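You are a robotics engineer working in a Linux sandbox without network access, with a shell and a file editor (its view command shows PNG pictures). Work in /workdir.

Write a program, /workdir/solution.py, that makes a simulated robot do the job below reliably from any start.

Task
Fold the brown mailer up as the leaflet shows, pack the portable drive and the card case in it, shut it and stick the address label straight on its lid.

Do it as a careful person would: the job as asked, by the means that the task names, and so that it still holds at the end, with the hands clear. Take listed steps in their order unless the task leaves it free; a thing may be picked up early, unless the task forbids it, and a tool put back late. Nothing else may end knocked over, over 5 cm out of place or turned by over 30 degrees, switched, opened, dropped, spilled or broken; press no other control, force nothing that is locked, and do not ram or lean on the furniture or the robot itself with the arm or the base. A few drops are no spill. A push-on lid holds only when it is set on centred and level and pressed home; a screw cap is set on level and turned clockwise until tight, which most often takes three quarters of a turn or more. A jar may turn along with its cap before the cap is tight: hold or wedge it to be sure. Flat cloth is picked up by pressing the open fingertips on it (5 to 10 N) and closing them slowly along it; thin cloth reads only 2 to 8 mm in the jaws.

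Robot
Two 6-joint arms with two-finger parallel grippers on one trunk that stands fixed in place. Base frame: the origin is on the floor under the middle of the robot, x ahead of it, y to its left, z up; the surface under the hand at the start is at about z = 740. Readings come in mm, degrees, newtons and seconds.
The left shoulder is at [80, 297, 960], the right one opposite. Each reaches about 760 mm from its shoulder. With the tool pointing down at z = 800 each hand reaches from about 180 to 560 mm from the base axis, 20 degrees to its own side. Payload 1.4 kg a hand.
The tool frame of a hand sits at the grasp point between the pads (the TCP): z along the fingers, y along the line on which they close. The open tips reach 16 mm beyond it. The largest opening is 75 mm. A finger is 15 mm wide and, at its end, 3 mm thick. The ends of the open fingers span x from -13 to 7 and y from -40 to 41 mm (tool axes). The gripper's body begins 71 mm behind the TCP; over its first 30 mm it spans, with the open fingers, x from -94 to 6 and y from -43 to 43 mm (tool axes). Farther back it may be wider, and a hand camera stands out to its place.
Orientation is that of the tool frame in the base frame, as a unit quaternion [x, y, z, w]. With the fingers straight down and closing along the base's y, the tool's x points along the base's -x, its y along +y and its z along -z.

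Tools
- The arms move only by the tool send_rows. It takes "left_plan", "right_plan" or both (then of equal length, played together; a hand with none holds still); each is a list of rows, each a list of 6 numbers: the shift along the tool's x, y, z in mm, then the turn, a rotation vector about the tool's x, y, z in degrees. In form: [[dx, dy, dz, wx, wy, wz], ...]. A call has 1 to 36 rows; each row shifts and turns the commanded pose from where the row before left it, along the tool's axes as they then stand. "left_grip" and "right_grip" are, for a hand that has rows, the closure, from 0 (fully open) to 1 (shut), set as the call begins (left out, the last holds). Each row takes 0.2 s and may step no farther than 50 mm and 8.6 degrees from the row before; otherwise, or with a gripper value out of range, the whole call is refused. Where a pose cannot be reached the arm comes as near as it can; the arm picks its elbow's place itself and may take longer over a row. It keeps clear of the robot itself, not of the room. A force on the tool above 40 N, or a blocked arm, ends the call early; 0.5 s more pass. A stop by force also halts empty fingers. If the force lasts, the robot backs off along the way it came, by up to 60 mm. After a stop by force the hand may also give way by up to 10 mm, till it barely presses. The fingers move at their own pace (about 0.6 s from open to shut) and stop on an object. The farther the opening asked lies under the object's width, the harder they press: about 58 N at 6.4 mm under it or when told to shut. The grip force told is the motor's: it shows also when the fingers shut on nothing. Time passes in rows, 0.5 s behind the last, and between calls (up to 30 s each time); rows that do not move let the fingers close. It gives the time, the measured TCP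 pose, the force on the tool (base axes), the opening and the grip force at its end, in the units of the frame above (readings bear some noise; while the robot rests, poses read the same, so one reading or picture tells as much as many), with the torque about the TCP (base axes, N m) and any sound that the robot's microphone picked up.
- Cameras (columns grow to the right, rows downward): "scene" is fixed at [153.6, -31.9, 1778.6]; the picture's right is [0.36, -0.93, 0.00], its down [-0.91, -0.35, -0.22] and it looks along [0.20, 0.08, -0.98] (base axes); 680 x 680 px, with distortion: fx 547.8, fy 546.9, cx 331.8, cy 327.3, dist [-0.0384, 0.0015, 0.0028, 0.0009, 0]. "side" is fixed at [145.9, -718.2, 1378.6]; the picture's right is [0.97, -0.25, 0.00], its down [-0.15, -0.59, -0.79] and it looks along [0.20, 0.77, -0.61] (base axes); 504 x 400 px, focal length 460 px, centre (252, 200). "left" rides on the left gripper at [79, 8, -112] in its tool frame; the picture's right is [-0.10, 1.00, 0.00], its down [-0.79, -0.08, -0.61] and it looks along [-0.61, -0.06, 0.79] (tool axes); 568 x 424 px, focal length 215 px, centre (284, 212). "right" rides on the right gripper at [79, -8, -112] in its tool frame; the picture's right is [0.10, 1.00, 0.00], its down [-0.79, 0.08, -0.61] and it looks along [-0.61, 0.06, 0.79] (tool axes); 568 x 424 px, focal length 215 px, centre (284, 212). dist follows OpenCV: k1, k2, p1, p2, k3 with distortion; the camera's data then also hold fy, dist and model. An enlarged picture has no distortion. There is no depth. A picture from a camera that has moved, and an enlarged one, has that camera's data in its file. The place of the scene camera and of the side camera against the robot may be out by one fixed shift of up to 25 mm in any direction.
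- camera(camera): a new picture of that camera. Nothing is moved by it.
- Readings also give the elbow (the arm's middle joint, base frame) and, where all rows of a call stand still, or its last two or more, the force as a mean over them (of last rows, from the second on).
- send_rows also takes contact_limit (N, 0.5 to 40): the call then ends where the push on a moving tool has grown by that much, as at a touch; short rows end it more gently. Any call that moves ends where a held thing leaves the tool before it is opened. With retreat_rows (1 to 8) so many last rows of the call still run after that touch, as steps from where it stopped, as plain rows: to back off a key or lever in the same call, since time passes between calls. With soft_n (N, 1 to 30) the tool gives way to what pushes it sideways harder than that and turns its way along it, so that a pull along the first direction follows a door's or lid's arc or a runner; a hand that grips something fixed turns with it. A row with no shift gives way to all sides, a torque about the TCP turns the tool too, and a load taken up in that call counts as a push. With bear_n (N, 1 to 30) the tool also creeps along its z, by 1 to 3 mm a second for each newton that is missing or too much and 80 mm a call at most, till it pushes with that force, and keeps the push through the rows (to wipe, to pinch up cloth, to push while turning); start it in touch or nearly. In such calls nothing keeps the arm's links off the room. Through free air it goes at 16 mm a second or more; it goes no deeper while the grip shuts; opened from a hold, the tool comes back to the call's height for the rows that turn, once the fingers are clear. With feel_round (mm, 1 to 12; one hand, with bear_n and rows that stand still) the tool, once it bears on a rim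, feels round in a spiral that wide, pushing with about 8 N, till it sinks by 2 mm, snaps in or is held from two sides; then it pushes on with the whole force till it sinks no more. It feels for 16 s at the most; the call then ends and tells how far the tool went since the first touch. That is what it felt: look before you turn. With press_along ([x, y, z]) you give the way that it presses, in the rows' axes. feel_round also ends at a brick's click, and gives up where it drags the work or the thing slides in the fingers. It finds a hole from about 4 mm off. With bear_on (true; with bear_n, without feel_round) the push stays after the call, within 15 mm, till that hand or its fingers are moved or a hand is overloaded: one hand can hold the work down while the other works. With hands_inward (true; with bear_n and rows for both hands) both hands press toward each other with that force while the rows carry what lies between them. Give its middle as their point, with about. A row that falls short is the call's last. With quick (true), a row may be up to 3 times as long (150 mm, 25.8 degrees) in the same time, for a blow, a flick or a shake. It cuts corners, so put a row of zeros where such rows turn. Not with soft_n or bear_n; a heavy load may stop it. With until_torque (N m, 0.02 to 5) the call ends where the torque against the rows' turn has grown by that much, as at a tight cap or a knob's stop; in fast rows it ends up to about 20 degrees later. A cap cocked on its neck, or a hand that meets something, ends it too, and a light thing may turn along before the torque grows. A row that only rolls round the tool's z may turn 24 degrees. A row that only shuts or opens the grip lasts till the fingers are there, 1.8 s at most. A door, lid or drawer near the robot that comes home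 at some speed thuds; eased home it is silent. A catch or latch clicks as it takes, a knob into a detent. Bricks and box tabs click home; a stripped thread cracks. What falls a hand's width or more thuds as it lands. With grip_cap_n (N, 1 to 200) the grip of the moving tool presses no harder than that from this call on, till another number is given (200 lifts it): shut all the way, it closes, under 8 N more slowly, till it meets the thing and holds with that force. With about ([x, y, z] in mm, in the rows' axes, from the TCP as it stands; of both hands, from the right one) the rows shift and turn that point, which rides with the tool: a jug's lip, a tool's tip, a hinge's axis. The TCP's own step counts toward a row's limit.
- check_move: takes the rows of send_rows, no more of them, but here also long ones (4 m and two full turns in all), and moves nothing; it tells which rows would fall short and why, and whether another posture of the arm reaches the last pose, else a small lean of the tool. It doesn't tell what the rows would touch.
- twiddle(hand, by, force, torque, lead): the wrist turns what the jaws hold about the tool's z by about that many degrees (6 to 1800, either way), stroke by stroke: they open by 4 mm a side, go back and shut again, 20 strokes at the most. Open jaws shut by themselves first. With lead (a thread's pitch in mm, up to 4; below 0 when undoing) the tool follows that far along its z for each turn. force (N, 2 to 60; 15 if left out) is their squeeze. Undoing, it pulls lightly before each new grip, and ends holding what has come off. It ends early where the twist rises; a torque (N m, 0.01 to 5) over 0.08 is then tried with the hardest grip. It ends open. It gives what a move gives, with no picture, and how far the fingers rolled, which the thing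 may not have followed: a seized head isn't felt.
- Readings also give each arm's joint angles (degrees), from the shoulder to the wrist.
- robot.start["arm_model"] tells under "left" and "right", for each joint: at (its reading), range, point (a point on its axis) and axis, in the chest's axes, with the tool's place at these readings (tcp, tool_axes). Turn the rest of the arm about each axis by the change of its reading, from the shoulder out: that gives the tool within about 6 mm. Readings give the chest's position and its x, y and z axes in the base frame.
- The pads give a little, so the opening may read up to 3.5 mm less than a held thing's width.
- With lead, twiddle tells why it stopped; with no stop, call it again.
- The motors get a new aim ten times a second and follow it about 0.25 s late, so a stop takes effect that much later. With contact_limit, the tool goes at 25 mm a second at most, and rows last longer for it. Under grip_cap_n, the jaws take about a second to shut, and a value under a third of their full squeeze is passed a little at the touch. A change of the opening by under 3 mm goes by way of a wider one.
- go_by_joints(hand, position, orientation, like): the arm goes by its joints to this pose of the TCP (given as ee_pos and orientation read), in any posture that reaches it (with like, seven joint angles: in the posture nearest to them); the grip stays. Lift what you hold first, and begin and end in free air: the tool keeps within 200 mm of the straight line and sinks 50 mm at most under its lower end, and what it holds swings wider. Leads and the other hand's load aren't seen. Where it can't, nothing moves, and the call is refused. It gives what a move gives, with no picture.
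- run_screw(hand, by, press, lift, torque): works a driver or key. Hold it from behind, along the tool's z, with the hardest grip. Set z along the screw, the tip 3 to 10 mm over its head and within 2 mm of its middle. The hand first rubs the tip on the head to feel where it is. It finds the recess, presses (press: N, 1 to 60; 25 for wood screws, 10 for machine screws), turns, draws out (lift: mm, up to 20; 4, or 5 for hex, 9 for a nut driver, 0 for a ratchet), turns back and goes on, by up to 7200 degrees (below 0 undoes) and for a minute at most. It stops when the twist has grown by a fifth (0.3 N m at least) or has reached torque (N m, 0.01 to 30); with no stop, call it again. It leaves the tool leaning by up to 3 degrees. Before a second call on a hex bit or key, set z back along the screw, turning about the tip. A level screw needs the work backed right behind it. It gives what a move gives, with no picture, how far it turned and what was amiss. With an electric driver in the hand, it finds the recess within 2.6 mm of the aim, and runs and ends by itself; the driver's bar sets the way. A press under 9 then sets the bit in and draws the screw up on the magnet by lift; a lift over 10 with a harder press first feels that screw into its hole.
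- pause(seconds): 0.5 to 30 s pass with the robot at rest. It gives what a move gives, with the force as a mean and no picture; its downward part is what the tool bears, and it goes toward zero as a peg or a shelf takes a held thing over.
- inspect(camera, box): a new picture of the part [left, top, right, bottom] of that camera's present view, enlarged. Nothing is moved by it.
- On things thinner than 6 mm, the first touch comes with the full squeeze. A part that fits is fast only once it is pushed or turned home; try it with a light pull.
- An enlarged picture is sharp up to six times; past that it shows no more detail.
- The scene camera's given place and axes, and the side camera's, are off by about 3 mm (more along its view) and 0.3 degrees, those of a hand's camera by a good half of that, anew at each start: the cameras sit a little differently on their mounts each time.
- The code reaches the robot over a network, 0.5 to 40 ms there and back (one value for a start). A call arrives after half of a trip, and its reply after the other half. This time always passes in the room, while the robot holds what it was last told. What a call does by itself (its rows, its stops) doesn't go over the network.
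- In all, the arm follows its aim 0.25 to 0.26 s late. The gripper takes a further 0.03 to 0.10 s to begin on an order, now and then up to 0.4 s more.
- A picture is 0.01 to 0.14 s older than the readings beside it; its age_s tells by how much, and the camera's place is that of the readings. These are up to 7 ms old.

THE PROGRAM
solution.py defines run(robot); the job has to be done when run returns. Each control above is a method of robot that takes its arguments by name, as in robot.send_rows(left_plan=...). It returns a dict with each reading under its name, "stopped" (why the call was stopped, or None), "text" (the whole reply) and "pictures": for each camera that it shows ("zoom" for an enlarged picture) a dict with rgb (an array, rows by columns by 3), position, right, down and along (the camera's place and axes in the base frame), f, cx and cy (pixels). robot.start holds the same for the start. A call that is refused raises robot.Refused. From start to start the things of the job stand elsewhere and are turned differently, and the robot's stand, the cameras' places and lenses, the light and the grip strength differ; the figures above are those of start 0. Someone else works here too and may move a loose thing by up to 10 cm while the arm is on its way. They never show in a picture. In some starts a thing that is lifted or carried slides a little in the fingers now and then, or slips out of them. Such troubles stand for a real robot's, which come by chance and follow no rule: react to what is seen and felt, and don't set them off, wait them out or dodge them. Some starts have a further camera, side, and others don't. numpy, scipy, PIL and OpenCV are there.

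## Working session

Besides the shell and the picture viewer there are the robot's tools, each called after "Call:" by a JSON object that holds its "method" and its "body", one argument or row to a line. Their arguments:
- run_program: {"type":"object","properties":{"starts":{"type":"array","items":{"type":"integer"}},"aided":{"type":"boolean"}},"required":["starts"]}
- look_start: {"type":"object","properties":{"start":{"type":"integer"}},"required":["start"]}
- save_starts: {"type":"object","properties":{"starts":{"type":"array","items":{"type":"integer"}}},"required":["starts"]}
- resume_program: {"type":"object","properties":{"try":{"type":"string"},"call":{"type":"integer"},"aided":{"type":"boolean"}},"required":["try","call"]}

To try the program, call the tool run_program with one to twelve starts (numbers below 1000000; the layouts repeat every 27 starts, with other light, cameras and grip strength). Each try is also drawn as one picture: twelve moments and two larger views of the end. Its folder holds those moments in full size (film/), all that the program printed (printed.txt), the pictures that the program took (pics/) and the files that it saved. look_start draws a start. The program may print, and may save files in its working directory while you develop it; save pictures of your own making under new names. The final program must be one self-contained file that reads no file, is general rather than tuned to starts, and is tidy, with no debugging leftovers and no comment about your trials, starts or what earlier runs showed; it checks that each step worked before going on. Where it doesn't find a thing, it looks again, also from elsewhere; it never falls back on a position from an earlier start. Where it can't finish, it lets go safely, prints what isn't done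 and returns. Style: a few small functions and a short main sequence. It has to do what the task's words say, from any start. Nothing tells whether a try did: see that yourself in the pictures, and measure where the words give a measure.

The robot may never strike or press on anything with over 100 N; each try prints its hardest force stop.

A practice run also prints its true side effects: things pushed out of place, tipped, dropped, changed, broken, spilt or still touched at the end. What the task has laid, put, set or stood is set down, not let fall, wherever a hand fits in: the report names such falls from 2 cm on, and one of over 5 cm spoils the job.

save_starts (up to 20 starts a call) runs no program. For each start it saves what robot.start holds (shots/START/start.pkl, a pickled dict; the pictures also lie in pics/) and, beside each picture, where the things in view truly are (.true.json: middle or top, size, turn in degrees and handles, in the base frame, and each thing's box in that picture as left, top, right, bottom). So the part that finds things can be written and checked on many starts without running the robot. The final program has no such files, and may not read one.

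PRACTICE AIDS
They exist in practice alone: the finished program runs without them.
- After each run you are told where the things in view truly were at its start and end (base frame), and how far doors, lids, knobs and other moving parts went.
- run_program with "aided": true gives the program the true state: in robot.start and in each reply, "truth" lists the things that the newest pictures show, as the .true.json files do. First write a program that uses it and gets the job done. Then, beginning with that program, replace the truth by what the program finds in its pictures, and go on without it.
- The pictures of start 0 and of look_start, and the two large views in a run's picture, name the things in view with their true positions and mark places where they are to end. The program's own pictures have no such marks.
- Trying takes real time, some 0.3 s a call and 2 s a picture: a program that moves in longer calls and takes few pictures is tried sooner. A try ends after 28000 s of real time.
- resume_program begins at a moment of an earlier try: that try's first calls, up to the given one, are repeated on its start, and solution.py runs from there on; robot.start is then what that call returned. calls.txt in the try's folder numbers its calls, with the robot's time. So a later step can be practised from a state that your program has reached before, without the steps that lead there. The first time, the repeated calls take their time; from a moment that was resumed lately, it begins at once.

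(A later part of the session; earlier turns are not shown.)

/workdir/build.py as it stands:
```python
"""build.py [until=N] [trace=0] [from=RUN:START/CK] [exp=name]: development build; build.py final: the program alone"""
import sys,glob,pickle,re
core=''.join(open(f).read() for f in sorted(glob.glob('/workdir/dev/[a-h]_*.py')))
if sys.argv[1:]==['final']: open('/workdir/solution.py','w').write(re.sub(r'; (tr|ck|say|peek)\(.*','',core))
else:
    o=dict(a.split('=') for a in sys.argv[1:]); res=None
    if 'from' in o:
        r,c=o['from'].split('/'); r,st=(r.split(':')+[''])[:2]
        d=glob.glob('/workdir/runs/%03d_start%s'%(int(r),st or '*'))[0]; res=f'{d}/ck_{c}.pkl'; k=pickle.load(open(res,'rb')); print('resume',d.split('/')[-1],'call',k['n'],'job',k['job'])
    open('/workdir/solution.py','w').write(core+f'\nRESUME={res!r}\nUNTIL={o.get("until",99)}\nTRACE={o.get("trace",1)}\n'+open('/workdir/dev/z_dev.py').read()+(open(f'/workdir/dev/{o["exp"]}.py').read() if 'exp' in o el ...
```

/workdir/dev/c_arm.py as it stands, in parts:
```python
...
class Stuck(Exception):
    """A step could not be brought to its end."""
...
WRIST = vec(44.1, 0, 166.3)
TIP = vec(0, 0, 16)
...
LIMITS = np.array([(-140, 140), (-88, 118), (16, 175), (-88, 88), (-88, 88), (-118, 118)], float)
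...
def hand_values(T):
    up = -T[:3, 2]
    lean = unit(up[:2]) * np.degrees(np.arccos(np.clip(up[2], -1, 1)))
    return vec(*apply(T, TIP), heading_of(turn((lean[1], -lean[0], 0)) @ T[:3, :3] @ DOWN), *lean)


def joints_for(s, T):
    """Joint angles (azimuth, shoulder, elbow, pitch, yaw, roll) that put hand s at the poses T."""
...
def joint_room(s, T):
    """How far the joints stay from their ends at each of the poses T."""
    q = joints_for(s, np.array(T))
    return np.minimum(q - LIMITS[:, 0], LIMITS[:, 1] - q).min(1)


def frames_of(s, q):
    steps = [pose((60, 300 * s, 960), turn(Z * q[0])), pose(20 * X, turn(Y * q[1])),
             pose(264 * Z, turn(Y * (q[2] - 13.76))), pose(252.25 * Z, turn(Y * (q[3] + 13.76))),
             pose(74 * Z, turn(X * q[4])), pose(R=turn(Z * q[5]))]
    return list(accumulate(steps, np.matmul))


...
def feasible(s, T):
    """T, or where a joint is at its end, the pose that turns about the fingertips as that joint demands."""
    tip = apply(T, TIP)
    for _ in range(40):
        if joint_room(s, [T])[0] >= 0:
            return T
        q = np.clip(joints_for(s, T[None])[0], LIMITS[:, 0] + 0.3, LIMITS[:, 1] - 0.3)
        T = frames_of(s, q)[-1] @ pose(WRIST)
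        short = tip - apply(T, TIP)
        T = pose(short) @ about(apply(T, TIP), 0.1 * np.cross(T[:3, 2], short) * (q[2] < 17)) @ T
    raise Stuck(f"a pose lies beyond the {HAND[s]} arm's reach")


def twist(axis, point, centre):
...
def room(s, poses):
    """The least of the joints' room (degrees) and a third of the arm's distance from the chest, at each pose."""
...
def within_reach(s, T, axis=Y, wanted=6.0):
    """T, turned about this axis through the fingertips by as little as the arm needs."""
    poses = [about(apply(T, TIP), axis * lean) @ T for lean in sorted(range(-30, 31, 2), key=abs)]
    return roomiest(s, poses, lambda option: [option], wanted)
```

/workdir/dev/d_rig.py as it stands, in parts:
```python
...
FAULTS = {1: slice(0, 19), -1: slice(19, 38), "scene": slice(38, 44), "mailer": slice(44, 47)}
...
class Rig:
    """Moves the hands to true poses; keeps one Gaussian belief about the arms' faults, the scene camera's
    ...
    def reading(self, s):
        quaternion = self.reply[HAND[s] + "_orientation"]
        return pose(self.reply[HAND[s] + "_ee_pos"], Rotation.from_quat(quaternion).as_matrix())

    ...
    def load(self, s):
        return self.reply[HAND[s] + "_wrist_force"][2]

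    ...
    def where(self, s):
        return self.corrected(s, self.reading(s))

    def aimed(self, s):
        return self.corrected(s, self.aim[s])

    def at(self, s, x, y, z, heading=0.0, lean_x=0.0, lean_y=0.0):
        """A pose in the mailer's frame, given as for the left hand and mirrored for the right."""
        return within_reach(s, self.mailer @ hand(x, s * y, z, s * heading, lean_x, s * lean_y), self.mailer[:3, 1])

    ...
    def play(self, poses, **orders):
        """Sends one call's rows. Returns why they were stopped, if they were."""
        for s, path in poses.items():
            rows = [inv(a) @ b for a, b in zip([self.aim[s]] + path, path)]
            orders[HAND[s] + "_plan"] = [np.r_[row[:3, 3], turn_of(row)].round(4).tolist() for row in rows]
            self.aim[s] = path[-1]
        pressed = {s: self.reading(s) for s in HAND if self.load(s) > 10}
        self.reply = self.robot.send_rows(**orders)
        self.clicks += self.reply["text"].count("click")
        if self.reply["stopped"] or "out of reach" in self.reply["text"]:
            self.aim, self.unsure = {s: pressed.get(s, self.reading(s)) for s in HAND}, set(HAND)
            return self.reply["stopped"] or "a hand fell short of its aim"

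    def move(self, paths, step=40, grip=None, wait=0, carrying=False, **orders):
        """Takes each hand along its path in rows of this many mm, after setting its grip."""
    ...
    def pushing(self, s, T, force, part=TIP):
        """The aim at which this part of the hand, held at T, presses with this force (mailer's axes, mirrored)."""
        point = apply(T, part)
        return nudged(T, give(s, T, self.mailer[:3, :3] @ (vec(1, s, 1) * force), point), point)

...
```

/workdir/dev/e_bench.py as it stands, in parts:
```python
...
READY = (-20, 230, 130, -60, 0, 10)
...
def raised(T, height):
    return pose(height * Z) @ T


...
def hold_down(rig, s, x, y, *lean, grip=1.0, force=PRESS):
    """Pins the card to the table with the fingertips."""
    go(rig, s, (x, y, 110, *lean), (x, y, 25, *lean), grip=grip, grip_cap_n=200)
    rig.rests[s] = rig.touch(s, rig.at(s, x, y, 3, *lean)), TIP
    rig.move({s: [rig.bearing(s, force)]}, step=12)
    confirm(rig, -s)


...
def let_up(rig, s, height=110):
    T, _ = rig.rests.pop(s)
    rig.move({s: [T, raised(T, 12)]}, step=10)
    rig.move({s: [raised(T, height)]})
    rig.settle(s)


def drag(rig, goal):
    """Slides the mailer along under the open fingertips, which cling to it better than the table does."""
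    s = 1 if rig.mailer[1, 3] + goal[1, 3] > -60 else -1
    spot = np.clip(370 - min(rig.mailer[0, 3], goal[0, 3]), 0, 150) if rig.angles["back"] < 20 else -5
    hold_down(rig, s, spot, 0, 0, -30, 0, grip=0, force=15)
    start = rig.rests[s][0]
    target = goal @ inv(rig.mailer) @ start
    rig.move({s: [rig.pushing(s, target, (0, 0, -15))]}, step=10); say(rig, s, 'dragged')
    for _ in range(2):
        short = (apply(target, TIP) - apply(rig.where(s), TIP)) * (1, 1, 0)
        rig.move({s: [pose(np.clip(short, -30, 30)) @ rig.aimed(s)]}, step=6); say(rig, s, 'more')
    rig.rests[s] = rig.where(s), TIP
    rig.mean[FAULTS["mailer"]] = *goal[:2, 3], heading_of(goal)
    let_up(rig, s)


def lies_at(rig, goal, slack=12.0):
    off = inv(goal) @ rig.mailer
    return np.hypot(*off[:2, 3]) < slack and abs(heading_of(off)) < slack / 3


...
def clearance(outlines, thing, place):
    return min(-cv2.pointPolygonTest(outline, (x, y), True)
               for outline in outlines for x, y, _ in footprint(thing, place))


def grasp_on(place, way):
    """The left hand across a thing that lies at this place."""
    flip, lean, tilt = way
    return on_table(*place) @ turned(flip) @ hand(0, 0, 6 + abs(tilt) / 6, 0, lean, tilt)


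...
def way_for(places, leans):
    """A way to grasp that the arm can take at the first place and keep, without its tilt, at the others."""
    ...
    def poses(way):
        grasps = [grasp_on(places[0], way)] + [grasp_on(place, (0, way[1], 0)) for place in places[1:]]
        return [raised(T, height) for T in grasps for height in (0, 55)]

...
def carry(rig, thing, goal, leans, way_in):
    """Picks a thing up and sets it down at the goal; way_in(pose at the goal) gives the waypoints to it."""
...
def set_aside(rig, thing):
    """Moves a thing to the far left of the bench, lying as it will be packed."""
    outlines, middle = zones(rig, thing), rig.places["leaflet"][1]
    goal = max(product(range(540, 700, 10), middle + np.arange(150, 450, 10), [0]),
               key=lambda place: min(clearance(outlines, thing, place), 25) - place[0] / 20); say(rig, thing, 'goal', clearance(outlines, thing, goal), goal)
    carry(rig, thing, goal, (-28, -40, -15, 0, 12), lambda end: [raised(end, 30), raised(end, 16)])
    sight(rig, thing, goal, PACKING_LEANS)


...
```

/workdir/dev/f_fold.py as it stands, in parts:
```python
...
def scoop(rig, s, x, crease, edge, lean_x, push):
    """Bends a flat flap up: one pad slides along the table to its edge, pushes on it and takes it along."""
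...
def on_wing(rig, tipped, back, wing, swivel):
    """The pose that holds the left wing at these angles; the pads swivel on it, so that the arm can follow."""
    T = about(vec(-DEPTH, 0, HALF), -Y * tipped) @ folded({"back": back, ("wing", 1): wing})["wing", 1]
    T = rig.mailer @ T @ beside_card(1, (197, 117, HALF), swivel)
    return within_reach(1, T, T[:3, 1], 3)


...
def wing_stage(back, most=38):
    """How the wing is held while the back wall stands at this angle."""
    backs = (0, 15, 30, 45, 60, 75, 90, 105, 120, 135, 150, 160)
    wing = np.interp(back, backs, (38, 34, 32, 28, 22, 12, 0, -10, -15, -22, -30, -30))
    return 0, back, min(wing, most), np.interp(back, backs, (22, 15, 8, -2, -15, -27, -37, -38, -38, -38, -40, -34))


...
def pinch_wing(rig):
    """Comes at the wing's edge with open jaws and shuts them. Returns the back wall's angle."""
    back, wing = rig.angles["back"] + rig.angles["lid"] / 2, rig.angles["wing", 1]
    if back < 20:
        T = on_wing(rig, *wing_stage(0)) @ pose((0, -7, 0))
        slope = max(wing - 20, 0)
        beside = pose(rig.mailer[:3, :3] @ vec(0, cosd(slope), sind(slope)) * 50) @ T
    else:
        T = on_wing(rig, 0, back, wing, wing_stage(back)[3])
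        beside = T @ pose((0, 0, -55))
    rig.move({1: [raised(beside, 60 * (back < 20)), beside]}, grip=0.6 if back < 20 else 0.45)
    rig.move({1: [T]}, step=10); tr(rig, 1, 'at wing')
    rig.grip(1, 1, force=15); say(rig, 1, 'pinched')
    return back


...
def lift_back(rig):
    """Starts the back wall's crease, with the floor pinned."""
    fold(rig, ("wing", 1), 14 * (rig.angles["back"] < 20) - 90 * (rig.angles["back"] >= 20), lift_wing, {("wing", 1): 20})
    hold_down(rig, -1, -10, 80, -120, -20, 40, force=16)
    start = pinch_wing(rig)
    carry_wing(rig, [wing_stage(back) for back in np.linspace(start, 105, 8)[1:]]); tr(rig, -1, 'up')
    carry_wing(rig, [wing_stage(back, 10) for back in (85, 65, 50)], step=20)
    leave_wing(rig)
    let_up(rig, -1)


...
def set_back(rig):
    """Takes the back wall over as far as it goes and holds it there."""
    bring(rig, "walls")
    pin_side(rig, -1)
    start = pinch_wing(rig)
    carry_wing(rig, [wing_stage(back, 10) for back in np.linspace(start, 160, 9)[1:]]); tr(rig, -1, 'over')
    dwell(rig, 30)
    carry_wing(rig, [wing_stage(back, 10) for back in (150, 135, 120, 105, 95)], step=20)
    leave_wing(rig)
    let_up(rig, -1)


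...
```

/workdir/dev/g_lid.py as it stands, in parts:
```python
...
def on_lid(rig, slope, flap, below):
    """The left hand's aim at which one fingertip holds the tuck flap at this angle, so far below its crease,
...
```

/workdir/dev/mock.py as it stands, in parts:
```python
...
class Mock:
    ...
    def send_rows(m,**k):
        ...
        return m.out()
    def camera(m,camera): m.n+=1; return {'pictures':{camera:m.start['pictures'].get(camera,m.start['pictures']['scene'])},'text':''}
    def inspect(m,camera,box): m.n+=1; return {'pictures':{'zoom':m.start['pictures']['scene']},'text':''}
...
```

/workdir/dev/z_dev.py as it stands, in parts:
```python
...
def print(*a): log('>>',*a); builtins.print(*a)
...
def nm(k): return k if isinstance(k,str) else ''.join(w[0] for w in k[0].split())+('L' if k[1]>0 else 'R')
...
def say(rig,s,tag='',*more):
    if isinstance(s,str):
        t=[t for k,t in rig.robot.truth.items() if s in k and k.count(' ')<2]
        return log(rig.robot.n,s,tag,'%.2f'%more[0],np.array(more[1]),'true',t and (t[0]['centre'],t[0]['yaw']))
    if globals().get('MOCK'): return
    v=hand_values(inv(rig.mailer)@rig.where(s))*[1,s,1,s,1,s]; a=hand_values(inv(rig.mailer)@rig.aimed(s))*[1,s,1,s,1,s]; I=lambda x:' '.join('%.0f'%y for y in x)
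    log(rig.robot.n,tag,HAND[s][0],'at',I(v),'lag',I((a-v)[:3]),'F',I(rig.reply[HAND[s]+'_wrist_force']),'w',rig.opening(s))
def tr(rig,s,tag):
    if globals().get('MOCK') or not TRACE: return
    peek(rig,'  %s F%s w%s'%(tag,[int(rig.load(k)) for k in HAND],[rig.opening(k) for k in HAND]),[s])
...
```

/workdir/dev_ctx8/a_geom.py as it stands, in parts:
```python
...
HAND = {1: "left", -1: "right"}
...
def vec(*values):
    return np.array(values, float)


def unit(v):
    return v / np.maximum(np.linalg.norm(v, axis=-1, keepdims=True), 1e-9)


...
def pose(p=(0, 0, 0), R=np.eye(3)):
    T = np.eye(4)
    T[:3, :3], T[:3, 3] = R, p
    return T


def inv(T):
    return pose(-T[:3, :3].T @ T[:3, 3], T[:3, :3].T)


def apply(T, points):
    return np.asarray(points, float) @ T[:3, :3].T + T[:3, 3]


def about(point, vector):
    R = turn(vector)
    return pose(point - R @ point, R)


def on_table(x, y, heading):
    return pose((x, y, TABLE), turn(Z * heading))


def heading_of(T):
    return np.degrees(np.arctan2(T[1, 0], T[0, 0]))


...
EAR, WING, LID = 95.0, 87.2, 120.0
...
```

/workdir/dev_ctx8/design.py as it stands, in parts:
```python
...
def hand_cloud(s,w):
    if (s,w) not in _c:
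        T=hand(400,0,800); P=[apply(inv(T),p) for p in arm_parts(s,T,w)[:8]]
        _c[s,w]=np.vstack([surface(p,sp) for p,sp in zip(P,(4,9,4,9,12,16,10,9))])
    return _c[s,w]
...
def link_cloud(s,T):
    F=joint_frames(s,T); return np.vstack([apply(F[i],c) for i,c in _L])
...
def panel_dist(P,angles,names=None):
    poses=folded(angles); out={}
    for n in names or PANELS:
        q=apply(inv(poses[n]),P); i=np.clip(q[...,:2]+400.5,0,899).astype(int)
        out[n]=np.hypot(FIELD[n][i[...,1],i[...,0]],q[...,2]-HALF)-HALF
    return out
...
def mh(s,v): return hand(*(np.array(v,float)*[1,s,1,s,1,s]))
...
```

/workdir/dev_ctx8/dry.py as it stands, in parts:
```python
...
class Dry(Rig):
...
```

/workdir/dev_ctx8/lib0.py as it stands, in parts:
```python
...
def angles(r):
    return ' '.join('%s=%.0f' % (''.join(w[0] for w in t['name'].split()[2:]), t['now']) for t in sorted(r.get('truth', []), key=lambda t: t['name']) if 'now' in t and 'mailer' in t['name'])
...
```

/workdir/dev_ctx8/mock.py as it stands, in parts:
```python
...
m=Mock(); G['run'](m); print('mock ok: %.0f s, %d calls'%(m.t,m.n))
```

```bash
cd /workdir; python3 - <<'E'
p='/workdir/dev/e_bench.py'; s=open(p).read()
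old=s[s.index("    start = rig.rests[s][0]\n"):s.index("def lies_at")]
new='''    target = goal @ inv(rig.mailer) @ rig.rests[s][0]
    rig.mean[FAULTS["mailer"]] = *goal[:2, 3], heading_of(goal)
    rig.move({s: [rig.pushing(s, target, (0, 0, -15))], -s: [rig.at(-s, *READY)]}, step=10); say(rig, s, 'dragged')
    for _ in range(2):
        short = (apply(target, TIP) - apply(rig.where(s), TIP)) * (1, 1, 0)
        rig.move({s: [pose(np.clip(short, -30, 30)) @ rig.aimed(s)]}, step=6); say(rig, s, 'more')
    rig.rests[s] = rig.where(s), TIP
    let_up(rig, s)


'''
s=s.replace(old,new); open(p,'w').write(s)
E
cat > t3.py <<'E'
exec(open('/workdir/dev/design.py').read())
A={'front':87,'back':86}
for s in (1,-1):
  T=on_table(400,-25,0)@mh(s,(-5,48,3,0,-30,5)); B=on_table(400,-25,0)
  P=apply(inv(B),apply(T,hand_cloud(s,0))); d=panel_dist(P,A)['front']; print(d.min(),P[d.argmin()])
  P=apply(inv(B),link_cloud(s,T)); d=panel_dist(P,A)['front']; print(d.min(),P[d.argmin()])
E
python3 t3.py; grep -n "guesses\|outcomes" dev/*_*.py | head -20
```

```text
13.120651437776816 [-53.3  93.   72.7]
74.7501686061665 [-68.6  74.1 139.4]
13.609927715154667 [-53.4 -86.7  73.3]
74.60702292320686 [-57.3 -87.5 139.1]
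dev/d_rig.py:163:    def fit(self, views, guesses, moved):
dev/d_rig.py:164:        """The best fit among the guesses: the share of the outline found, the new belief and the crease angles."""
dev/d_rig.py:170:        bent = [12.0 if any(name in guess for guess in guesses) else 1.0 for name in self.angles]
dev/d_rig.py:175:            start[:n] = self.first_guess(views, {**self.angles, **guesses[0]})
dev/d_rig.py:176:        for guess in guesses:
dev/d_rig.py:188:    def look(self, cameras, *guesses, moved=3.0):
dev/d_rig.py:189:        """Fits the mailer to new pictures. It may have moved by so much, and the creases that the guesses name
dev/d_rig.py:193:        fits = [self.fit(views, guesses or [{}], moved)]
dev/d_rig.py:195:            share, *belief = self.fit(views, guesses or [{}], FAR)
dev/e_bench.py:24:def see(rig, *guesses, moved=4.0):
dev/e_bench.py:28:        if rig.look([1, -1, "scene"], *guesses, moved=moved):
dev/f_fold.py:5:def fold(rig, name, least, action, *outcomes):
dev/f_fold.py:6:    """Repeats an action on a crease till it is seen to rest at this angle at least. The outcomes are the likely angles."""
dev/f_fold.py:11:        see(rig, *outcomes, {name: rig.angles[name]}, moved=8)
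```

```bash
cd /workdir; python3 build.py; (python3 dev/mock.py $(seq 0 13) > /tmp/m1.txt 2>&1 &); python3 dev/mock.py $(seq 14 26) > /tmp/m2.txt 2>&1; sleep 8; cat /tmp/m1.txt /tmp/m2.txt | cut -c1-420
```

```text
  !! set_aside: the card case lies out of reach
  !! set_aside: the card case lies out of reach
  !! set_aside: the card case lies out of reach
  !! set_aside: the card case lies out of reach
Traceback (most recent call last):
  File "/workdir/dev/mock.py", line 77, in <module>
    G['run'](m); print('start %d: %.0f s, %d calls, %d pics'%(START,m.t,m.n,m.pics),parks,m.drags)
    ~~~~~~~~^^^
  File "solution.py", line 1599, in run
    if not attempt(rig,step): print('Not done:',what,'call',rig.robot.n); return
           ~~~~~~~^^^^^^^^^^
  File "solution.py", line 869, in attempt
    action(rig, *arguments)
    ~~~~~~^^^^^^^^^^^^^^^^^
  File "solution.py", line 1132, in raise_walls
    fold(rig, "back", 82, set_back, {"back": 86, "lid": 3, ("wing", 1): -10})
    ~~~~^^^^^^^^^^^^^^^^^^^^^^^^^^^^^^^^^^^^^^^^^^^^^^^^^^^^^^^^^^^^^^^^^^^^^
  File "solution.py", line 995, in fold
    attempt(rig, action)
    ~~~~~~~^^^^^^^^^^^^^
  File "solution.py", line 869, in attempt
    action(rig, *arguments)
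    ~~~~~~^^^^^^^^^^^^^^^^^
  File "solution.py", line 1101, in set_back
    start = pinch_wing(rig)
  File "solution.py", line 1058, in pinch_wing
    rig.move({1: [raised(beside, 60 * (back < 20)), beside]}, grip=0.6 if back < 20 else 0.45)
    ~~~~~~~~^^^^^^^^^^^^^^^^^^^^^^^^^^^^^^^^^^^^^^^^^^^^^^^^^^^^^^^^^^^^^^^^^^^^^^^^^^^^^^^^^^
  File "solution.py", line 595, in move
    stop = self.play({s: path[:36] for s, path in poses.items()}, **orders)
  File "solution.py", line 580, in play
    self.reply = self.robot.send_rows(**orders)
                 ~~~~~~~~~~~~~~~~~~~~^^^^^^^^^^
  File "solution.py", line 1528, in call
    r=f(**kw); s.n+=1
  File "/workdir/dev/mock.py", line 31, in send_rows
    r=np.array(k[h+'_plan'][i]); assert np.linalg.norm(r[:3])<=50 and np.linalg.norm(r[3:])<=8.6,r
                                        ^^^^^^^^^^^^^^^^^^^^^^^^^^^^^^^^^^^^^^^^^^^^^^^^^^^^^^^^
AssertionError: [-7.1 10.9  6.6 -2.  -8.1 48.1]
  !! lift_wing: a pose lies beyond the left arm's reach
start 14: 977 s, 503 calls, 143 pics ['c 580,247 c25', 'd 690,217 c28'] [[419, -93, 0], [408, -25, 0]]
    stick_label/take_label: feederr 6
start 15: 989 s, 516 calls, 148 pics ['d 580,285 c28', 'c 560,355 c20'] [[408, -25, 0], [400, 77, 0], [408, -25, 0]]
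    stick_label/take_label: feederr 5
Traceback (most recent call last):
  File "/workdir/dev/mock.py", line 77, in <module>
    G['run'](m); print('start %d: %.0f s, %d calls, %d pics'%(START,m.t,m.n,m.pics),parks,m.drags)
    ~~~~~~~~^^^
  File "solution.py", line 1599, in run
    if not attempt(rig,step): print('Not done:',what,'call',rig.robot.n); return
           ~~~~~~~^^^^^^^^^^
  File "solution.py", line 869, in attempt
    action(rig, *arguments)
    ~~~~~~^^^^^^^^^^^^^^^^^
  File "solution.py", line 1132, in raise_walls
    fold(rig, "back", 82, set_back, {"back": 86, "lid": 3, ("wing", 1): -10})
    ~~~~^^^^^^^^^^^^^^^^^^^^^^^^^^^^^^^^^^^^^^^^^^^^^^^^^^^^^^^^^^^^^^^^^^^^^
  File "solution.py", line 995, in fold
    attempt(rig, action)
    ~~~~~~~^^^^^^^^^^^^^
  File "solution.py", line 869, in attempt
    action(rig, *arguments)
    ~~~~~~^^^^^^^^^^^^^^^^^
  File "solution.py", line 1101, in set_back
    start = pinch_wing(rig)
  File "solution.py", line 1058, in pinch_wing
    rig.move({1: [raised(beside, 60 * (back < 20)), beside]}, grip=0.6 if back < 20 else 0.45)
    ~~~~~~~~^^^^^^^^^^^^^^^^^^^^^^^^^^^^^^^^^^^^^^^^^^^^^^^^^^^^^^^^^^^^^^^^^^^^^^^^^^^^^^^^^^
  File "solution.py", line 595, in move
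    stop = self.play({s: path[:36] for s, path in poses.items()}, **orders)
  File "solution.py", line 580, in play
    self.reply = self.robot.send_rows(**orders)
                 ~~~~~~~~~~~~~~~~~~~~^^^^^^^^^^
  File "solution.py", line 1528, in call
    r=f(**kw); s.n+=1
  File "/workdir/dev/mock.py", line 31, in send_rows
    r=np.array(k[h+'_plan'][i]); assert np.linalg.norm(r[:3])<=50 and np.linalg.norm(r[3:])<=8.6,r
                                        ^^^^^^^^^^^^^^^^^^^^^^^^^^^^^^^^^^^^^^^^^^^^^^^^^^^^^^^^
AssertionError: [-6.4 11.   7.1 -2.3 -7.4 48.4]
```

```bash
cd /workdir; cat > t3.py <<'E'
exec(open("/workdir/dev/dry.py").read())
for y in (-25,35,60,90):
  r=Dry(408,y)
  print('y',y)
  for back,wing in ((40,5),(48,5),(48,20),(60,5),(75,5),(85,-10)):
    T=on_wing(r,0,back,wing,wing_stage(back)[3]); B=T@pose((0,0,-55))
    print(back,wing,hand_values(inv(r.mailer)@T).round(),joints_for(1,T[None])[0].round(),room(1,[T,B]).round())
  print([room(1,[on_wing(r,*wing_stage(b,10))])[0].round() for b in range(45,165,10)])
E
python3 t3.py
```

```text
y -25
40 5 [165. 101.  90. -36.  -6.  87.] [ -4.  70.  72. -34.  81. -31.] [7. 2.]
48 5 [150. 101. 102. -47.  -1.  83.] [-5. 65. 67.  8. 81.  8.] [7. 5.]
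48 20 [148. 100. 104. -37. -15.  72.] [-7. 53. 85. -5. 65. -1.] [23. 19.]
60 5 [126. 101. 116. -62.   4.  74.] [-7. 62. 58. 48. 74. 47.] [14.  6.]
75 5 [ 93. 103. 125. -76.   3.  63.] [-10.  47.  76.  44.  62.  58.] [26. 25.]
85 -10 [ 75. 103. 127. -97.  13.  56.] [-12.  50.  65.  66.  57.  87.] [22.  4.]
[np.float64(12.0), np.float64(15.0), np.float64(21.0), np.float64(29.0), np.float64(34.0), np.float64(38.0), np.float64(37.0), np.float64(33.0), np.float64(28.0), np.float64(23.0), np.float64(18.0), np.float64(9.0)]
y 35
40 5 [165. 101.  90. -33. -11.  89.] [  2.  72.  77. -54.  85. -45.] [  3. -62.]
48 5 [150. 101. 102. -47.  -1.  83.] [ 1. 86. 20. 81. 83. 55.] [  4. -48.]
48 20 [148. 100. 104. -37. -15.  72.] [ 0. 53. 81. 12. 70. 13.] [18. 16.]
60 5 [126. 101. 116. -62.   4.  74.] [ 0. 72. 38. 82. 74. 72.] [  6. -25.]
75 5 [ 93. 103. 125. -76.   3.  63.] [-3. 49. 71. 60. 63. 74.] [25.  8.]
85 -10 [ 75. 103. 127. -97.  13.  56.] [ -5.  52.  63.  79.  56. 100.] [ 9. -9.]
[np.float64(7.0), np.float64(13.0), np.float64(19.0), np.float64(27.0), np.float64(32.0), np.float64(33.0), np.float64(23.0), np.float64(19.0), np.float64(15.0), np.float64(10.0), np.float64(6.0), np.float64(4.0)]
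y 60
40 5 [165. 101.  90. -30. -17.  91.] [  5.  79.  73. -85.  84. -73.] [   3. -124.]
48 5 [150. 101. 102. -43.  -7.  87.] [ 5. 77. 41. 67. 88. 53.] [  0. -56.]
48 20 [148. 100. 104. -37. -15.  72.] [ 3. 54. 78. 21. 71. 21.] [17. 15.]
60 5 [126. 101. 116. -57.  -4.  85.] [ 5. 72. 46. 82. 85. 81.] [  3. -46.]
75 5 [ 93. 103. 125. -76.   3.  63.] [ 1. 51. 68. 68. 63. 80.] [20.  0.]
85 -10 [ 75. 103. 127. -97.  13.  56.] [ -1.  53.  61.  84.  55. 105.] [  4. -15.]
[np.float64(7.0), np.float64(13.0), np.float64(19.0), np.float64(27.0), np.float64(32.0), np.float64(27.0), np.float64(17.0), np.float64(13.0), np.float64(8.0), np.float64(3.0), np.float64(4.0), np.float64(4.0)]
y 90
40 5 [165. 101.  90. -28. -19.  91.] [   9.   88.   60. -106.   85.  -97.] [ -18. -110.]
48 5 [150. 101. 102. -34. -24.  95.] [   9.   87.   65. -121.   81. -101.] [ -33. -136.]
48 20 [148. 100. 104. -37. -15.  72.] [ 7. 57. 71. 35. 72. 31.] [16. 15.]
60 5 [126. 101. 116. -65.   8.  69.] [  5.  84.  -6. 111.  66.  88.] [-23. -47.]
75 5 [ 93. 103. 125. -76.   3.  63.] [ 4. 54. 63. 77. 62. 88.] [11. -9.]
85 -10 [ 75. 103. 127. -98.  12.  48.] [ -0.  51.  61.  84.  47. 105.] [  4. -14.]
[np.float64(5.0), np.float64(8.0), np.float64(11.0), np.float64(25.0), np.float64(28.0), np.float64(20.0), np.float64(10.0), np.float64(5.0), np.float64(4.0), np.float64(4.0), np.float64(4.0), np.float64(2.0)]
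```

```bash
cd /workdir; cat > t3.py <<'E'
exec(open("/workdir/dev/dry.py").read())
for place in ((206,290,-143),(224,128,-130),(247,194,-140),(627,162,-90),(666,205,-58),(674,297,-25)):
  print(place); out=[]
  for tilt in (0,-7,7,-14,14):
    for lean in (-40,-28,-15,0,12,25):
      for flip in (0,180):
        T=grasp_on(place,(flip,lean,tilt)); P=[T,raised(T,55)]
        out.append((room(1,P).min().round(),joint_room(1,P).round(),flip,lean,tilt,joints_for(1,T[None])[0].round()))
  for o in sorted(out,key=lambda o:-o[0])[:4]: print('  ',*o)
for x,y in ((419,-93),(425,-100),(400,-100),(385,-100),(425,-25)):
  r=Dry(x,y); 
  print(x,y,[room(1,[r.at(1,195,147,z,0,-25,14)])[0].round() for z in (0,20,60,100)],[hand_values(r.at(1,195,147,z,0,-25,14))[3:].round() for z in (0,100)],[room(-1,[r.at(-1,180,20,z,-40,-28,20)])[0].round() for z in (0,20,60,110)])
E
python3 t3.py
```

```text
(206, 290, -143)
   11.0 [43. 32.] 180 25 -14 [  6.  36. 128.  45.   1. -31.]
   8.0 [44. 35.] 180 25 -7 [ 10.  33. 131.  41.   5. -26.]
   4.0 [41. 38.] 180 25 0 [ 14.  32. 134.  37.   9. -21.]
   2.0 [38. 40.] 180 25 7 [ 19.  31. 137.  35.  14. -16.]
(224, 128, -130)
   20.0 [47. 36.] 180 25 -14 [-22.  37. 123.  41.  19. -68.]
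   15.0 [45. 43.] 180 25 -7 [-21.  33. 130.  32.  21. -68.]
   12.0 [40. 37.] 180 12 -14 [-29.  31. 127.  39.   9. -78.]
   11.0 [38. 40.] 180 25 0 [-19.  29. 137.  23.  23. -67.]
(247, 194, -140)
   25.0 [39. 28.] 180 25 -14 [-12.  41. 117.  49.  11. -49.]
   22.0 [46. 35.] 180 25 -7 [ -9.  37. 122.  42.  14. -46.]
   18.0 [47. 40.] 180 25 0 [ -6.  34. 128.  36.  18. -44.]
   16.0 [46. 35.] 180 12 -14 [-17.  32. 124.  42.   3. -57.]
(627, 162, -90)
   38.0 [41. 38.] 0 -40 -14 [-6. 66. 57. 35. 38. 77.]
   32.0 [37. 32.] 0 -28 -14 [-10.  67.  53.  40.  25.  76.]
   22.0 [22. 22.] 180 25 14 [ -2.  71.  53.  40.  24. -96.]
   21.0 [28. 21.] 0 -15 -14 [-14.  70.  44.  48.  11.  74.]
(666, 205, -58)
   48.0 [51. 48.] 0 -40 -14 [-5. 63. 67. 13. 22. 45.]
   34.0 [37. 34.] 0 -40 -7 [-4. 69. 53. 26. 27. 46.]
   26.0 [31. 26.] 0 -28 -14 [-8. 70. 47. 33. 12. 47.]
   -0.0 [14. -0.] 0 -40 0 [-2. 80. 30. 45. 32. 48.]
(674, 297, -25)
   54.0 [56. 54.] 0 -40 -14 [-1. 61. 72.  5.  3. 23.]
   48.0 [51. 48.] 0 -40 -7 [ 1. 63. 67. 11. 11. 22.]
   41.0 [44. 41.] 0 -40 0 [ 3. 66. 60. 18. 18. 23.]
   31.0 [34. 31.] 0 -40 7 [ 5. 70. 50. 26. 25. 23.]
419 -93 [np.float64(26.0), np.float64(25.0), np.float64(19.0), np.float64(20.0)] [array([  0., -25.,  14.]), array([ -0., -27.,  14.])] [np.float64(58.0), np.float64(58.0), np.float64(56.0), np.float64(50.0)]
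425 -100 [np.float64(17.0), np.float64(15.0), np.float64(20.0), np.float64(6.0)] [array([  0., -25.,  14.]), array([ -0., -27.,  14.])] [np.float64(57.0), np.float64(56.0), np.float64(54.0), np.float64(48.0)]
400 -100 [np.float64(37.0), np.float64(37.0), np.float64(33.0), np.float64(26.0)] [array([  0., -25.,  14.]), array([  0., -25.,  14.])] [np.float64(64.0), np.float64(66.0), np.float64(64.0), np.float64(59.0)]
385 -100 [np.float64(46.0), np.float64(45.0), np.float64(42.0), np.float64(36.0)] [array([  0., -25.,  14.]), array([  0., -25.,  14.])] [np.float64(63.0), np.float64(62.0), np.float64(61.0), np.float64(62.0)]
425 -25 [np.float64(37.0), np.float64(36.0), np.float64(32.0), np.float64(25.0)] [array([  0., -25.,  14.]), array([  0., -25.,  14.])] [np.float64(44.0), np.float64(44.0), np.float64(41.0), np.float64(34.0)]
```

```bash
cd /workdir; cat > t3.py <<'E'
exec(open("/workdir/dev/dry.py").read())
r=Dry(419,-93)
_f=feasible
def feasible(s,T):
    if joint_room(s,[T])[0]<0: print(hand_values(inv(r.mailer)@T).round(),joints_for(s,T[None])[0].round(1))
    return _f(s,T)
r.pushing=lambda *a,**k:Rig.pushing(r,*a,**k)
try:
  hold_down(r, -1, 180, 20, -40, -28, 20)
  scoop(r, 1, 195, WING, 141, -25, 10)
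except Stuck as e: print(e)
E
python3 t3.py
```

```text
[187.  65.  54.   1. -24.  22.] [-26.5  82.5   9.8  52.    8.8 -30.1]
a pose lies beyond the left arm's reach
```

```bash
cd /workdir; python3 - <<'E'
p='/workdir/dev/c_arm.py'; s=open(p).read()
old=s[s.index("    for _ in range(40):\n        if joint_room"):s.index('    raise Stuck(f"a pose lies')]
new='''    for _ in range(40):
        q = joints_for(s, T[None])[0]
        if joint_room(s, [T])[0] >= 0:
            return T
        if q[2] < LIMITS[2, 0]:
            T = about(tip, 0.5 * unit(np.cross(T[:3, 2], tip - vec(60, 300 * s, 960)))) @ T
        else:
            T = frames_of(s, np.clip(q, LIMITS[:, 0] + 0.3, LIMITS[:, 1] - 0.3))[-1] @ pose(WRIST)
            T = pose(tip - apply(T, TIP)) @ T
'''
s=s.replace(old,new); open(p,'w').write(s)
p='/workdir/dev/d_rig.py'; s=open(p).read()
s=s.replace('''            self.aim[s] = path[-1]
        pressed = {s: self.reading(s) for s in HAND if self.load(s) > 10}
        self.reply = self.robot.send_rows(**orders)
''','''        pressed = {s: self.reading(s) for s in HAND if self.load(s) > 10}
        try:
            self.reply = self.robot.send_rows(**orders)
        except self.robot.Refused as refusal:
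            raise Stuck(str(refusal))
        self.aim.update({s: path[-1] for s, path in poses.items()})
''')
open(p,'w').write(s)
p='/workdir/dev/f_fold.py'; s=open(p).read()
old=s[s.index("        T = on_wing(rig, 0, back, wing, wing_stage(back)[3])"):s.index("    rig.move({1: [T]}, step=10); tr(rig, 1, 'at wing')")]
new='''    else:
        along, T = (on_wing(rig, 0, back, angle, wing_stage(back)[3]) for angle in (wing, wing + 15))
        T = pose(along[:3, 3], T[:3, :3])
        beside = within_reach(1, pose(-45 * along[:3, 2]) @ T, T[:3, 1], 3)
    rig.move({1: [raised(beside, 60 * (back < 20)), beside]}, grip=0.6 if back < 20 else 0.45)
'''
s=s.replace("    else:\n"+old,new)
s=s.replace("[wing_stage(back, 10) for back in (85, 65, 50)]","[wing_stage(back, 14) for back in (85, 65, 50)]").replace("[wing_stage(back, 10) for back in np.linspace(start, 160, 9)[1:]]","[wing_stage(back, 18) for back in np.linspace(start, 160, 9)[1:]]").replace("[wing_stage(back, 10) for back in (150,","[wing_stage(back) for back in (150,")
open(p,'w').write(s)
p='/workdir/dev/e_bench.py'; s=open(p).read()
s=s.replace('''    carry(rig, thing, goal, (-28, -40, -15, 0, 12), lambda end: [raised(end, 30), raised(end, 16)])
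''','''    leans = (-28, -40, -15, 0, 12, 25)
    if not way_for([rig.places[thing], goal], leans):
        goal = (340, rig.places[thing][1], 0)
    carry(rig, thing, goal, leans, lambda end: [raised(end, 30), raised(end, 16)])
''')
open(p,'w').write(s)
p='/workdir/dev/mock.py'; s=open(p).read()
s=s.replace("assert np.linalg.norm(r[:3])<=50 and np.linalg.norm(r[3:])<=8.6,r","m.check(r,names)").replace("    def camera(m,camera)","    def check(m,r,names):\n        if np.linalg.norm(r[:3])>50 or np.linalg.norm(r[3:])>8.6: m.near['/'.join(names[-5:-2]),'ROW']=np.linalg.norm(r[3:])\n    def camera(m,camera)")
open(p,'w').write(s)
E
cat > mk.sh <<'E'
#!/bin/bash
cd /workdir; python3 dev/mock.py $(seq 0 13) > /tmp/m1.txt 2>&1 & cd /workdir; python3 dev/mock.py $(seq 14 26) > /tmp/m2.txt 2>&1; wait; cat /tmp/m1.txt /tmp/m2.txt | sed 's/ s, [0-9]* calls, [0-9]* pics//; s/stick_label\/take_label: feederr [3-7];\?//' | grep -v '^ *$' | cut -c1-${1:-420}
E
chmod +x mk.sh; python3 build.py; ./mk.sh
```

```text
start 0: 1040 ['d 580,285 c28', 'c 570,365 c30', 'c 570,365 c30'] [[307, -25, 0], [408, 28, 0], [400, 170, 0], [408, 28, 0], [394, -25, 0]]
    drag/hold_down: slabl 0; bring/drag: slabl 0; pin_side/hold_down: feederr 5; tuck_lid/back_stop: leafletr 0; tuck_lid/let_up: leafletr 4; 
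start 1: 994 ['d 670,280 c27'] [[385, -30, 0], [408, -25, 0], [400, 78, 0], [408, -25, 0]]
start 2: 1007 ['d 570,403 c15'] [[385, 31, 0], [408, 27, 0], [400, 180, 0], [408, 27, 0], [400, -25, 0]]
start 3: 1002 ['d 580,216 c34', 'c 690,186 c25'] [[385, -100, 0], [408, -25, 0], [400, 33, 0], [408, -25, 0]]
start 4: 1005 ['c 570,268 c32', 'd 680,258 c28'] [[367, -42, 0], [408, -25, 0], [400, 110, 0], [408, -25, 0]]
    blank: leaflet 0; 
start 5: 1008 ['c 570,212 c34', 'd 650,122 c28'] [[328, -100, 0], [408, -25, 0], [400, 21, 0], [408, -25, 0]]
    set_aside/sight: leafletl 3; drag/hold_down: slabr 0; bring/drag: slabr 2; carry/sight: leafletl 3; put_in/carry: leafletl 0; tuck_lid/back_stop: leafletr 0; 
start 6: 1005 ['c 570,259 c32', 'd 630,179 c28'] [[310, -51, 0], [408, -25, 0], [400, 80, 0], [408, -25, 0]]
    set_aside/carry: leafletl 0; set_aside/sight: leafletl 0; drag/hold_down: slabr 0; bring/drag: slabr 0; carry/sight: leafletl 0; put_in/carry: leafletl 0; tuck_lid/back_stop: leafletr 0; tuck_lid/let_up: leafletr 0; shut/tuck_lid: leafletr 3; 
start 7: 1021 ['c 570,253 c32', 'd 600,173 c26'] [[283, -57, 0], [408, -25, 0], [400, 49, 0], [408, -25, 0], [370, -25, 0]]
    survey/calibrate: slabl 0; see/see: slabl 0; survey/locate: slabl 0; set_aside/carry: leafletl 0; set_aside/sight: leafletl 0; bring/drag: slabl 0; carry/sight: leafletl 0; put_in/carry: leafletl 0; tuck_lid/back_stop: leafletr 0; tuck_lid/let_up: leafletr 4; 
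start 8: 1008 ['c 570,322 c27', 'd 680,262 c28'] [[385, -48, 0], [408, -25, 0], [400, 33, 0], [408, -25, 0]]
start 9: 1009 ['d 580,408 c30'] [[385, 26, 0], [408, 18, 0], [400, 160, 0], [408, 18, 0], [400, -25, 0]]
start 10: 1000 ['c 570,278 c25', 'd 570,358 c23'] [[385, -25, 0], [408, -25, 0], [400, 57, 0], [408, -25, 0]]
start 11: 980 ['d 580,262 c28', 'c 690,242 c26'] [[385, -48, 0], [408, -25, 0]]
    blank: leaflet 0; 
start 12: 982 ['c 570,217 c32', 'd 680,217 c28'] [[385, -93, 0], [408, -25, 0]]
    survey/calibrate: hands 2; 
  !! set_aside: the card case lies out of reach
start 13: 1011 ['d 580,208 c26', 'c 690,128 c32'] [[376, -100, 0], [408, -25, 0], [400, 12, 0], [408, -25, 0]]
    survey/calibrate: hands 2; 
start 14: 978 ['c 580,247 c25', 'd 690,217 c28'] [[419, -93, 0], [408, -25, 0]]
start 15: 989 ['d 580,285 c28', 'c 560,355 c20'] [[408, -25, 0], [400, 77, 0], [408, -25, 0]]
start 16: 1017 ['d 610,309 c26', 'c 560,379 c20'] [[385, -3, 0], [408, 42, 0], [400, 184, 0], [408, 42, 0], [400, -25, 0]]
start 17: 1018 ['c 570,214 c32', 'd 680,204 c28', 'd 680,204 c28'] [[367, -96, 0], [408, -25, 0], [400, 22, 0], [408, -25, 0]]
    blank: leaflet 0; 
start 18: 1022 ['d 580,259 c28', 'c 640,179 c30'] [[328, -51, 0], [408, 16, 0], [400, 164, 0], [408, 16, 0], [400, -25, 0]]
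    survey/calibrate: hands 4; set_aside/carry: leafletl 0; set_aside/sight: leafletl 0; blank: feeder 0; drag/hold_down: slabl 0; bring/drag: slabl 4; carry/sight: leafletl 0; put_in/carry: leafletl 0; tuck_lid/back_stop: leafletr 5; 
start 19: 1005 ['d 580,277 c28', 'c 680,197 c29'] [[370, -33, 0], [408, -20, 0], [400, 122, 0], [408, -20, 0]]
    pin_side/hold_down: feederr 1; set_back/let_up: feederr 3; set_front/let_up: feederr 3; turn_ear/let_up: feederr 3; 
start 20: 988 ['d 570,268 c11'] [[425, -25, 0], [408, -25, 0], [400, 70, 0], [408, -25, 0]]
start 21: 995 ['d 680,247 c27'] [[385, -63, 0], [408, -25, 0], [400, 74, 0], [408, -25, 0]]
start 22: 991 ['c 570,226 c32', 'd 640,146 c27', 'd 640,146 c27'] [[322, -84, 0], [408, -25, 0]]
    set_aside/carry: leafletl 0; set_aside/sight: leafletl 0; blank: leaflet 5; drag/hold_down: slabr 0; bring/drag: slabr 0; carry/sight: leafletl 0; put_in/carry: leafletl 0; tuck_lid/back_stop: leafletr 0; tuck_lid/let_up: leafletr 5; 
start 23: 1007 ['c 570,226 c33', 'd 680,226 c28'] [[379, -85, 0], [408, -25, 0], [400, 41, 0], [408, -25, 0]]
    survey/calibrate: hands 2; 
start 24: 999 ['c 570,210 c32', 'd 610,110 c27'] [[292, -100, 0], [408, -25, 0], [379, -25, 0]]
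    set_aside/sight: leafletl 0; drag/hold_down: slabr 0; bring/drag: slabr 0; carry/sight: leafletl 0; put_in/carry: leafletl 0; tuck_lid/back_stop: leafletr 0; tuck_lid/let_up: leafletr 4
start 25: 1008 ['c 570,211 c32', 'd 650,131 c28'] [[331, -99, 0], [408, -25, 0], [400, 0, 0], [408, -25, 0]]
    set_aside/sight: leafletl 6; see/see: slabl 0; bring/drag: slabl 6, slabr 5; drag/hold_down: slabr 0; carry/sight: leafletl 6; put_in/carry: leafletl 0; tuck_lid/back_stop: leafletr 0; 
start 26: 1018 ['c 570,220 c32', 'd 650,140 c28', 'd 650,140 c28'] [[325, -90, 0], [408, -25, 0], [400, 48, 0], [408, -25, 0]]
    set_aside/carry: leafletl 4; set_aside/sight: leafletl 1; drag/hold_down: slabr 0; bring/drag: slabr 0; carry/sight: leafletl 1; put_in/carry: leafletl 0; tuck_lid/back_stop: leafletr 0; 
```

```bash
cd /workdir; cat > t3.py <<'E'
exec(open("/workdir/dev/dry.py").read())
r=Dry(380,-25); A={'back':88,'front':88,'lid':0,'flap':58,('wing',1):97,('wing',-1):97,**{(n,s):90 for n in ('outer','top','inner','front ear','back ear') for s in HAND}}
for v in ((105,150,80,0,0,35),(100,28,30,0,8,39),(75,28,20,0,8,39),(73,28,3,0,8,39),(85,150,70,0,0,35),(88,28,25,0,4,39),(73,28,3,0,4,39),(73,28,3,-15,6,39),(73,28,3,-30,10,39),(73,28,3,0,4,48),(73,28,3,20,0,45)):
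    T=r.at(-1,*v); P=apply(inv(r.mailer),np.vstack([apply(T,hand_cloud(-1,0)),link_cloud(-1,T)])); k=(P[:,0]-P[:,2]*.249).argmax(); d=clearance(-1,T,r.mailer,A); kk=sorted(d,key=d.get)[:3]
    print(v,round((P[:,0]-P[:,2]*.249).max()),P[k],[(nm(a),round(d[a])) for a in kk],room(-1,[T]))
for x in (340,355,370,400):
  r=Dry(x,-25,0,A); r.angles['lid']=0
  print(x,[room(1,[on_lid(r,*st)])[0].round() for st in [(88,58,30),(58,66,30),(41,88,30),(29,106,30),(14,100,28),(-3,86,-4)]],room(-1,[r.at(-1,-15,32,z,0,-34,14) for z in (22,45,70,110)]).round(),hand_values(r.at(-1,-15,32,45,0,-34,14)))
E
python3 t3.py
```

```text
(105, 150, 80, 0, 0, 35) 203 [ 253.3 -281.1  200.5] [('wR', 76), ('lid', 77), ('oR', 77)] [31.9]
(100, 28, 30, 0, 8, 39) 241 [ 275.3 -142.6  138.1] [('wR', 21), ('lid', 28), ('back', 32)] [34.4]
(75, 28, 20, 0, 8, 39) 218 [ 250.6 -141.   129.3] [('back', 8), ('lid', 11), ('wR', 13)] [43.2]
(73, 28, 3, 0, 8, 39) 221 [ 248.6 -140.9  112.4] [('back', 6), ('lid', 11), ('oR', 12)] [45.8]
(85, 150, 70, 0, 0, 35) 186 [ 233.4 -280.9  190.6] [('oR', 65), ('tR', 66), ('back', 67)] [37.6]
(88, 28, 25, 0, 4, 39) 217 [ 253.7 -142.2  146.3] [('back', 19), ('lid', 20), ('wR', 21)] [47.4]
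(73, 28, 3, 0, 4, 39) 208 [ 238.8 -141.2  125. ] [('back', 5), ('lid', 7), ('beR', 7)] [49.6]
(73, 28, 3, -15, 6, 39) 211 [ 243.  -130.1  127.7] [('lid', -1), ('back', 4), ('wR', 10)] [49.1]
(73, 28, 3, -30, 10, 39) 219 [ 249.3 -119.7  123.7] [('lid', -1), ('back', 3), ('wR', 12)] [41.9]
(73, 28, 3, 0, 4, 48) 212 [ 238.7 -166.3  108.6] [('back', 5), ('lid', 7), ('beR', 7)] [40.7]
(73, 28, 3, 20, 0, 45) 197 [ 225.4 -172.1  113.9] [('back', -1), ('beR', -1), ('oR', 0)] [44.7]
340 [np.float64(36.0), np.float64(44.0), np.float64(37.0), np.float64(28.0), np.float64(15.0), np.float64(33.0)] [7. 6. 7. 8.] [325.  -57.  785.    1.6 -45.7 -14.7]
355 [np.float64(35.0), np.float64(43.0), np.float64(42.0), np.float64(33.0), np.float64(20.0), np.float64(38.0)] [8. 6. 6. 6.] [340.  -57.  785.   -0.3 -32.  -13.9]
370 [np.float64(35.0), np.float64(43.0), np.float64(45.0), np.float64(36.0), np.float64(25.0), np.float64(43.0)] [10. 10. 10. 10.] [355. -57. 785.  -0. -34. -14.]
400 [np.float64(34.0), np.float64(42.0), np.float64(53.0), np.float64(43.0), np.float64(26.0), np.float64(53.0)] [20. 20. 20. 20.] [385. -57. 785.  -0. -34. -14.]
```

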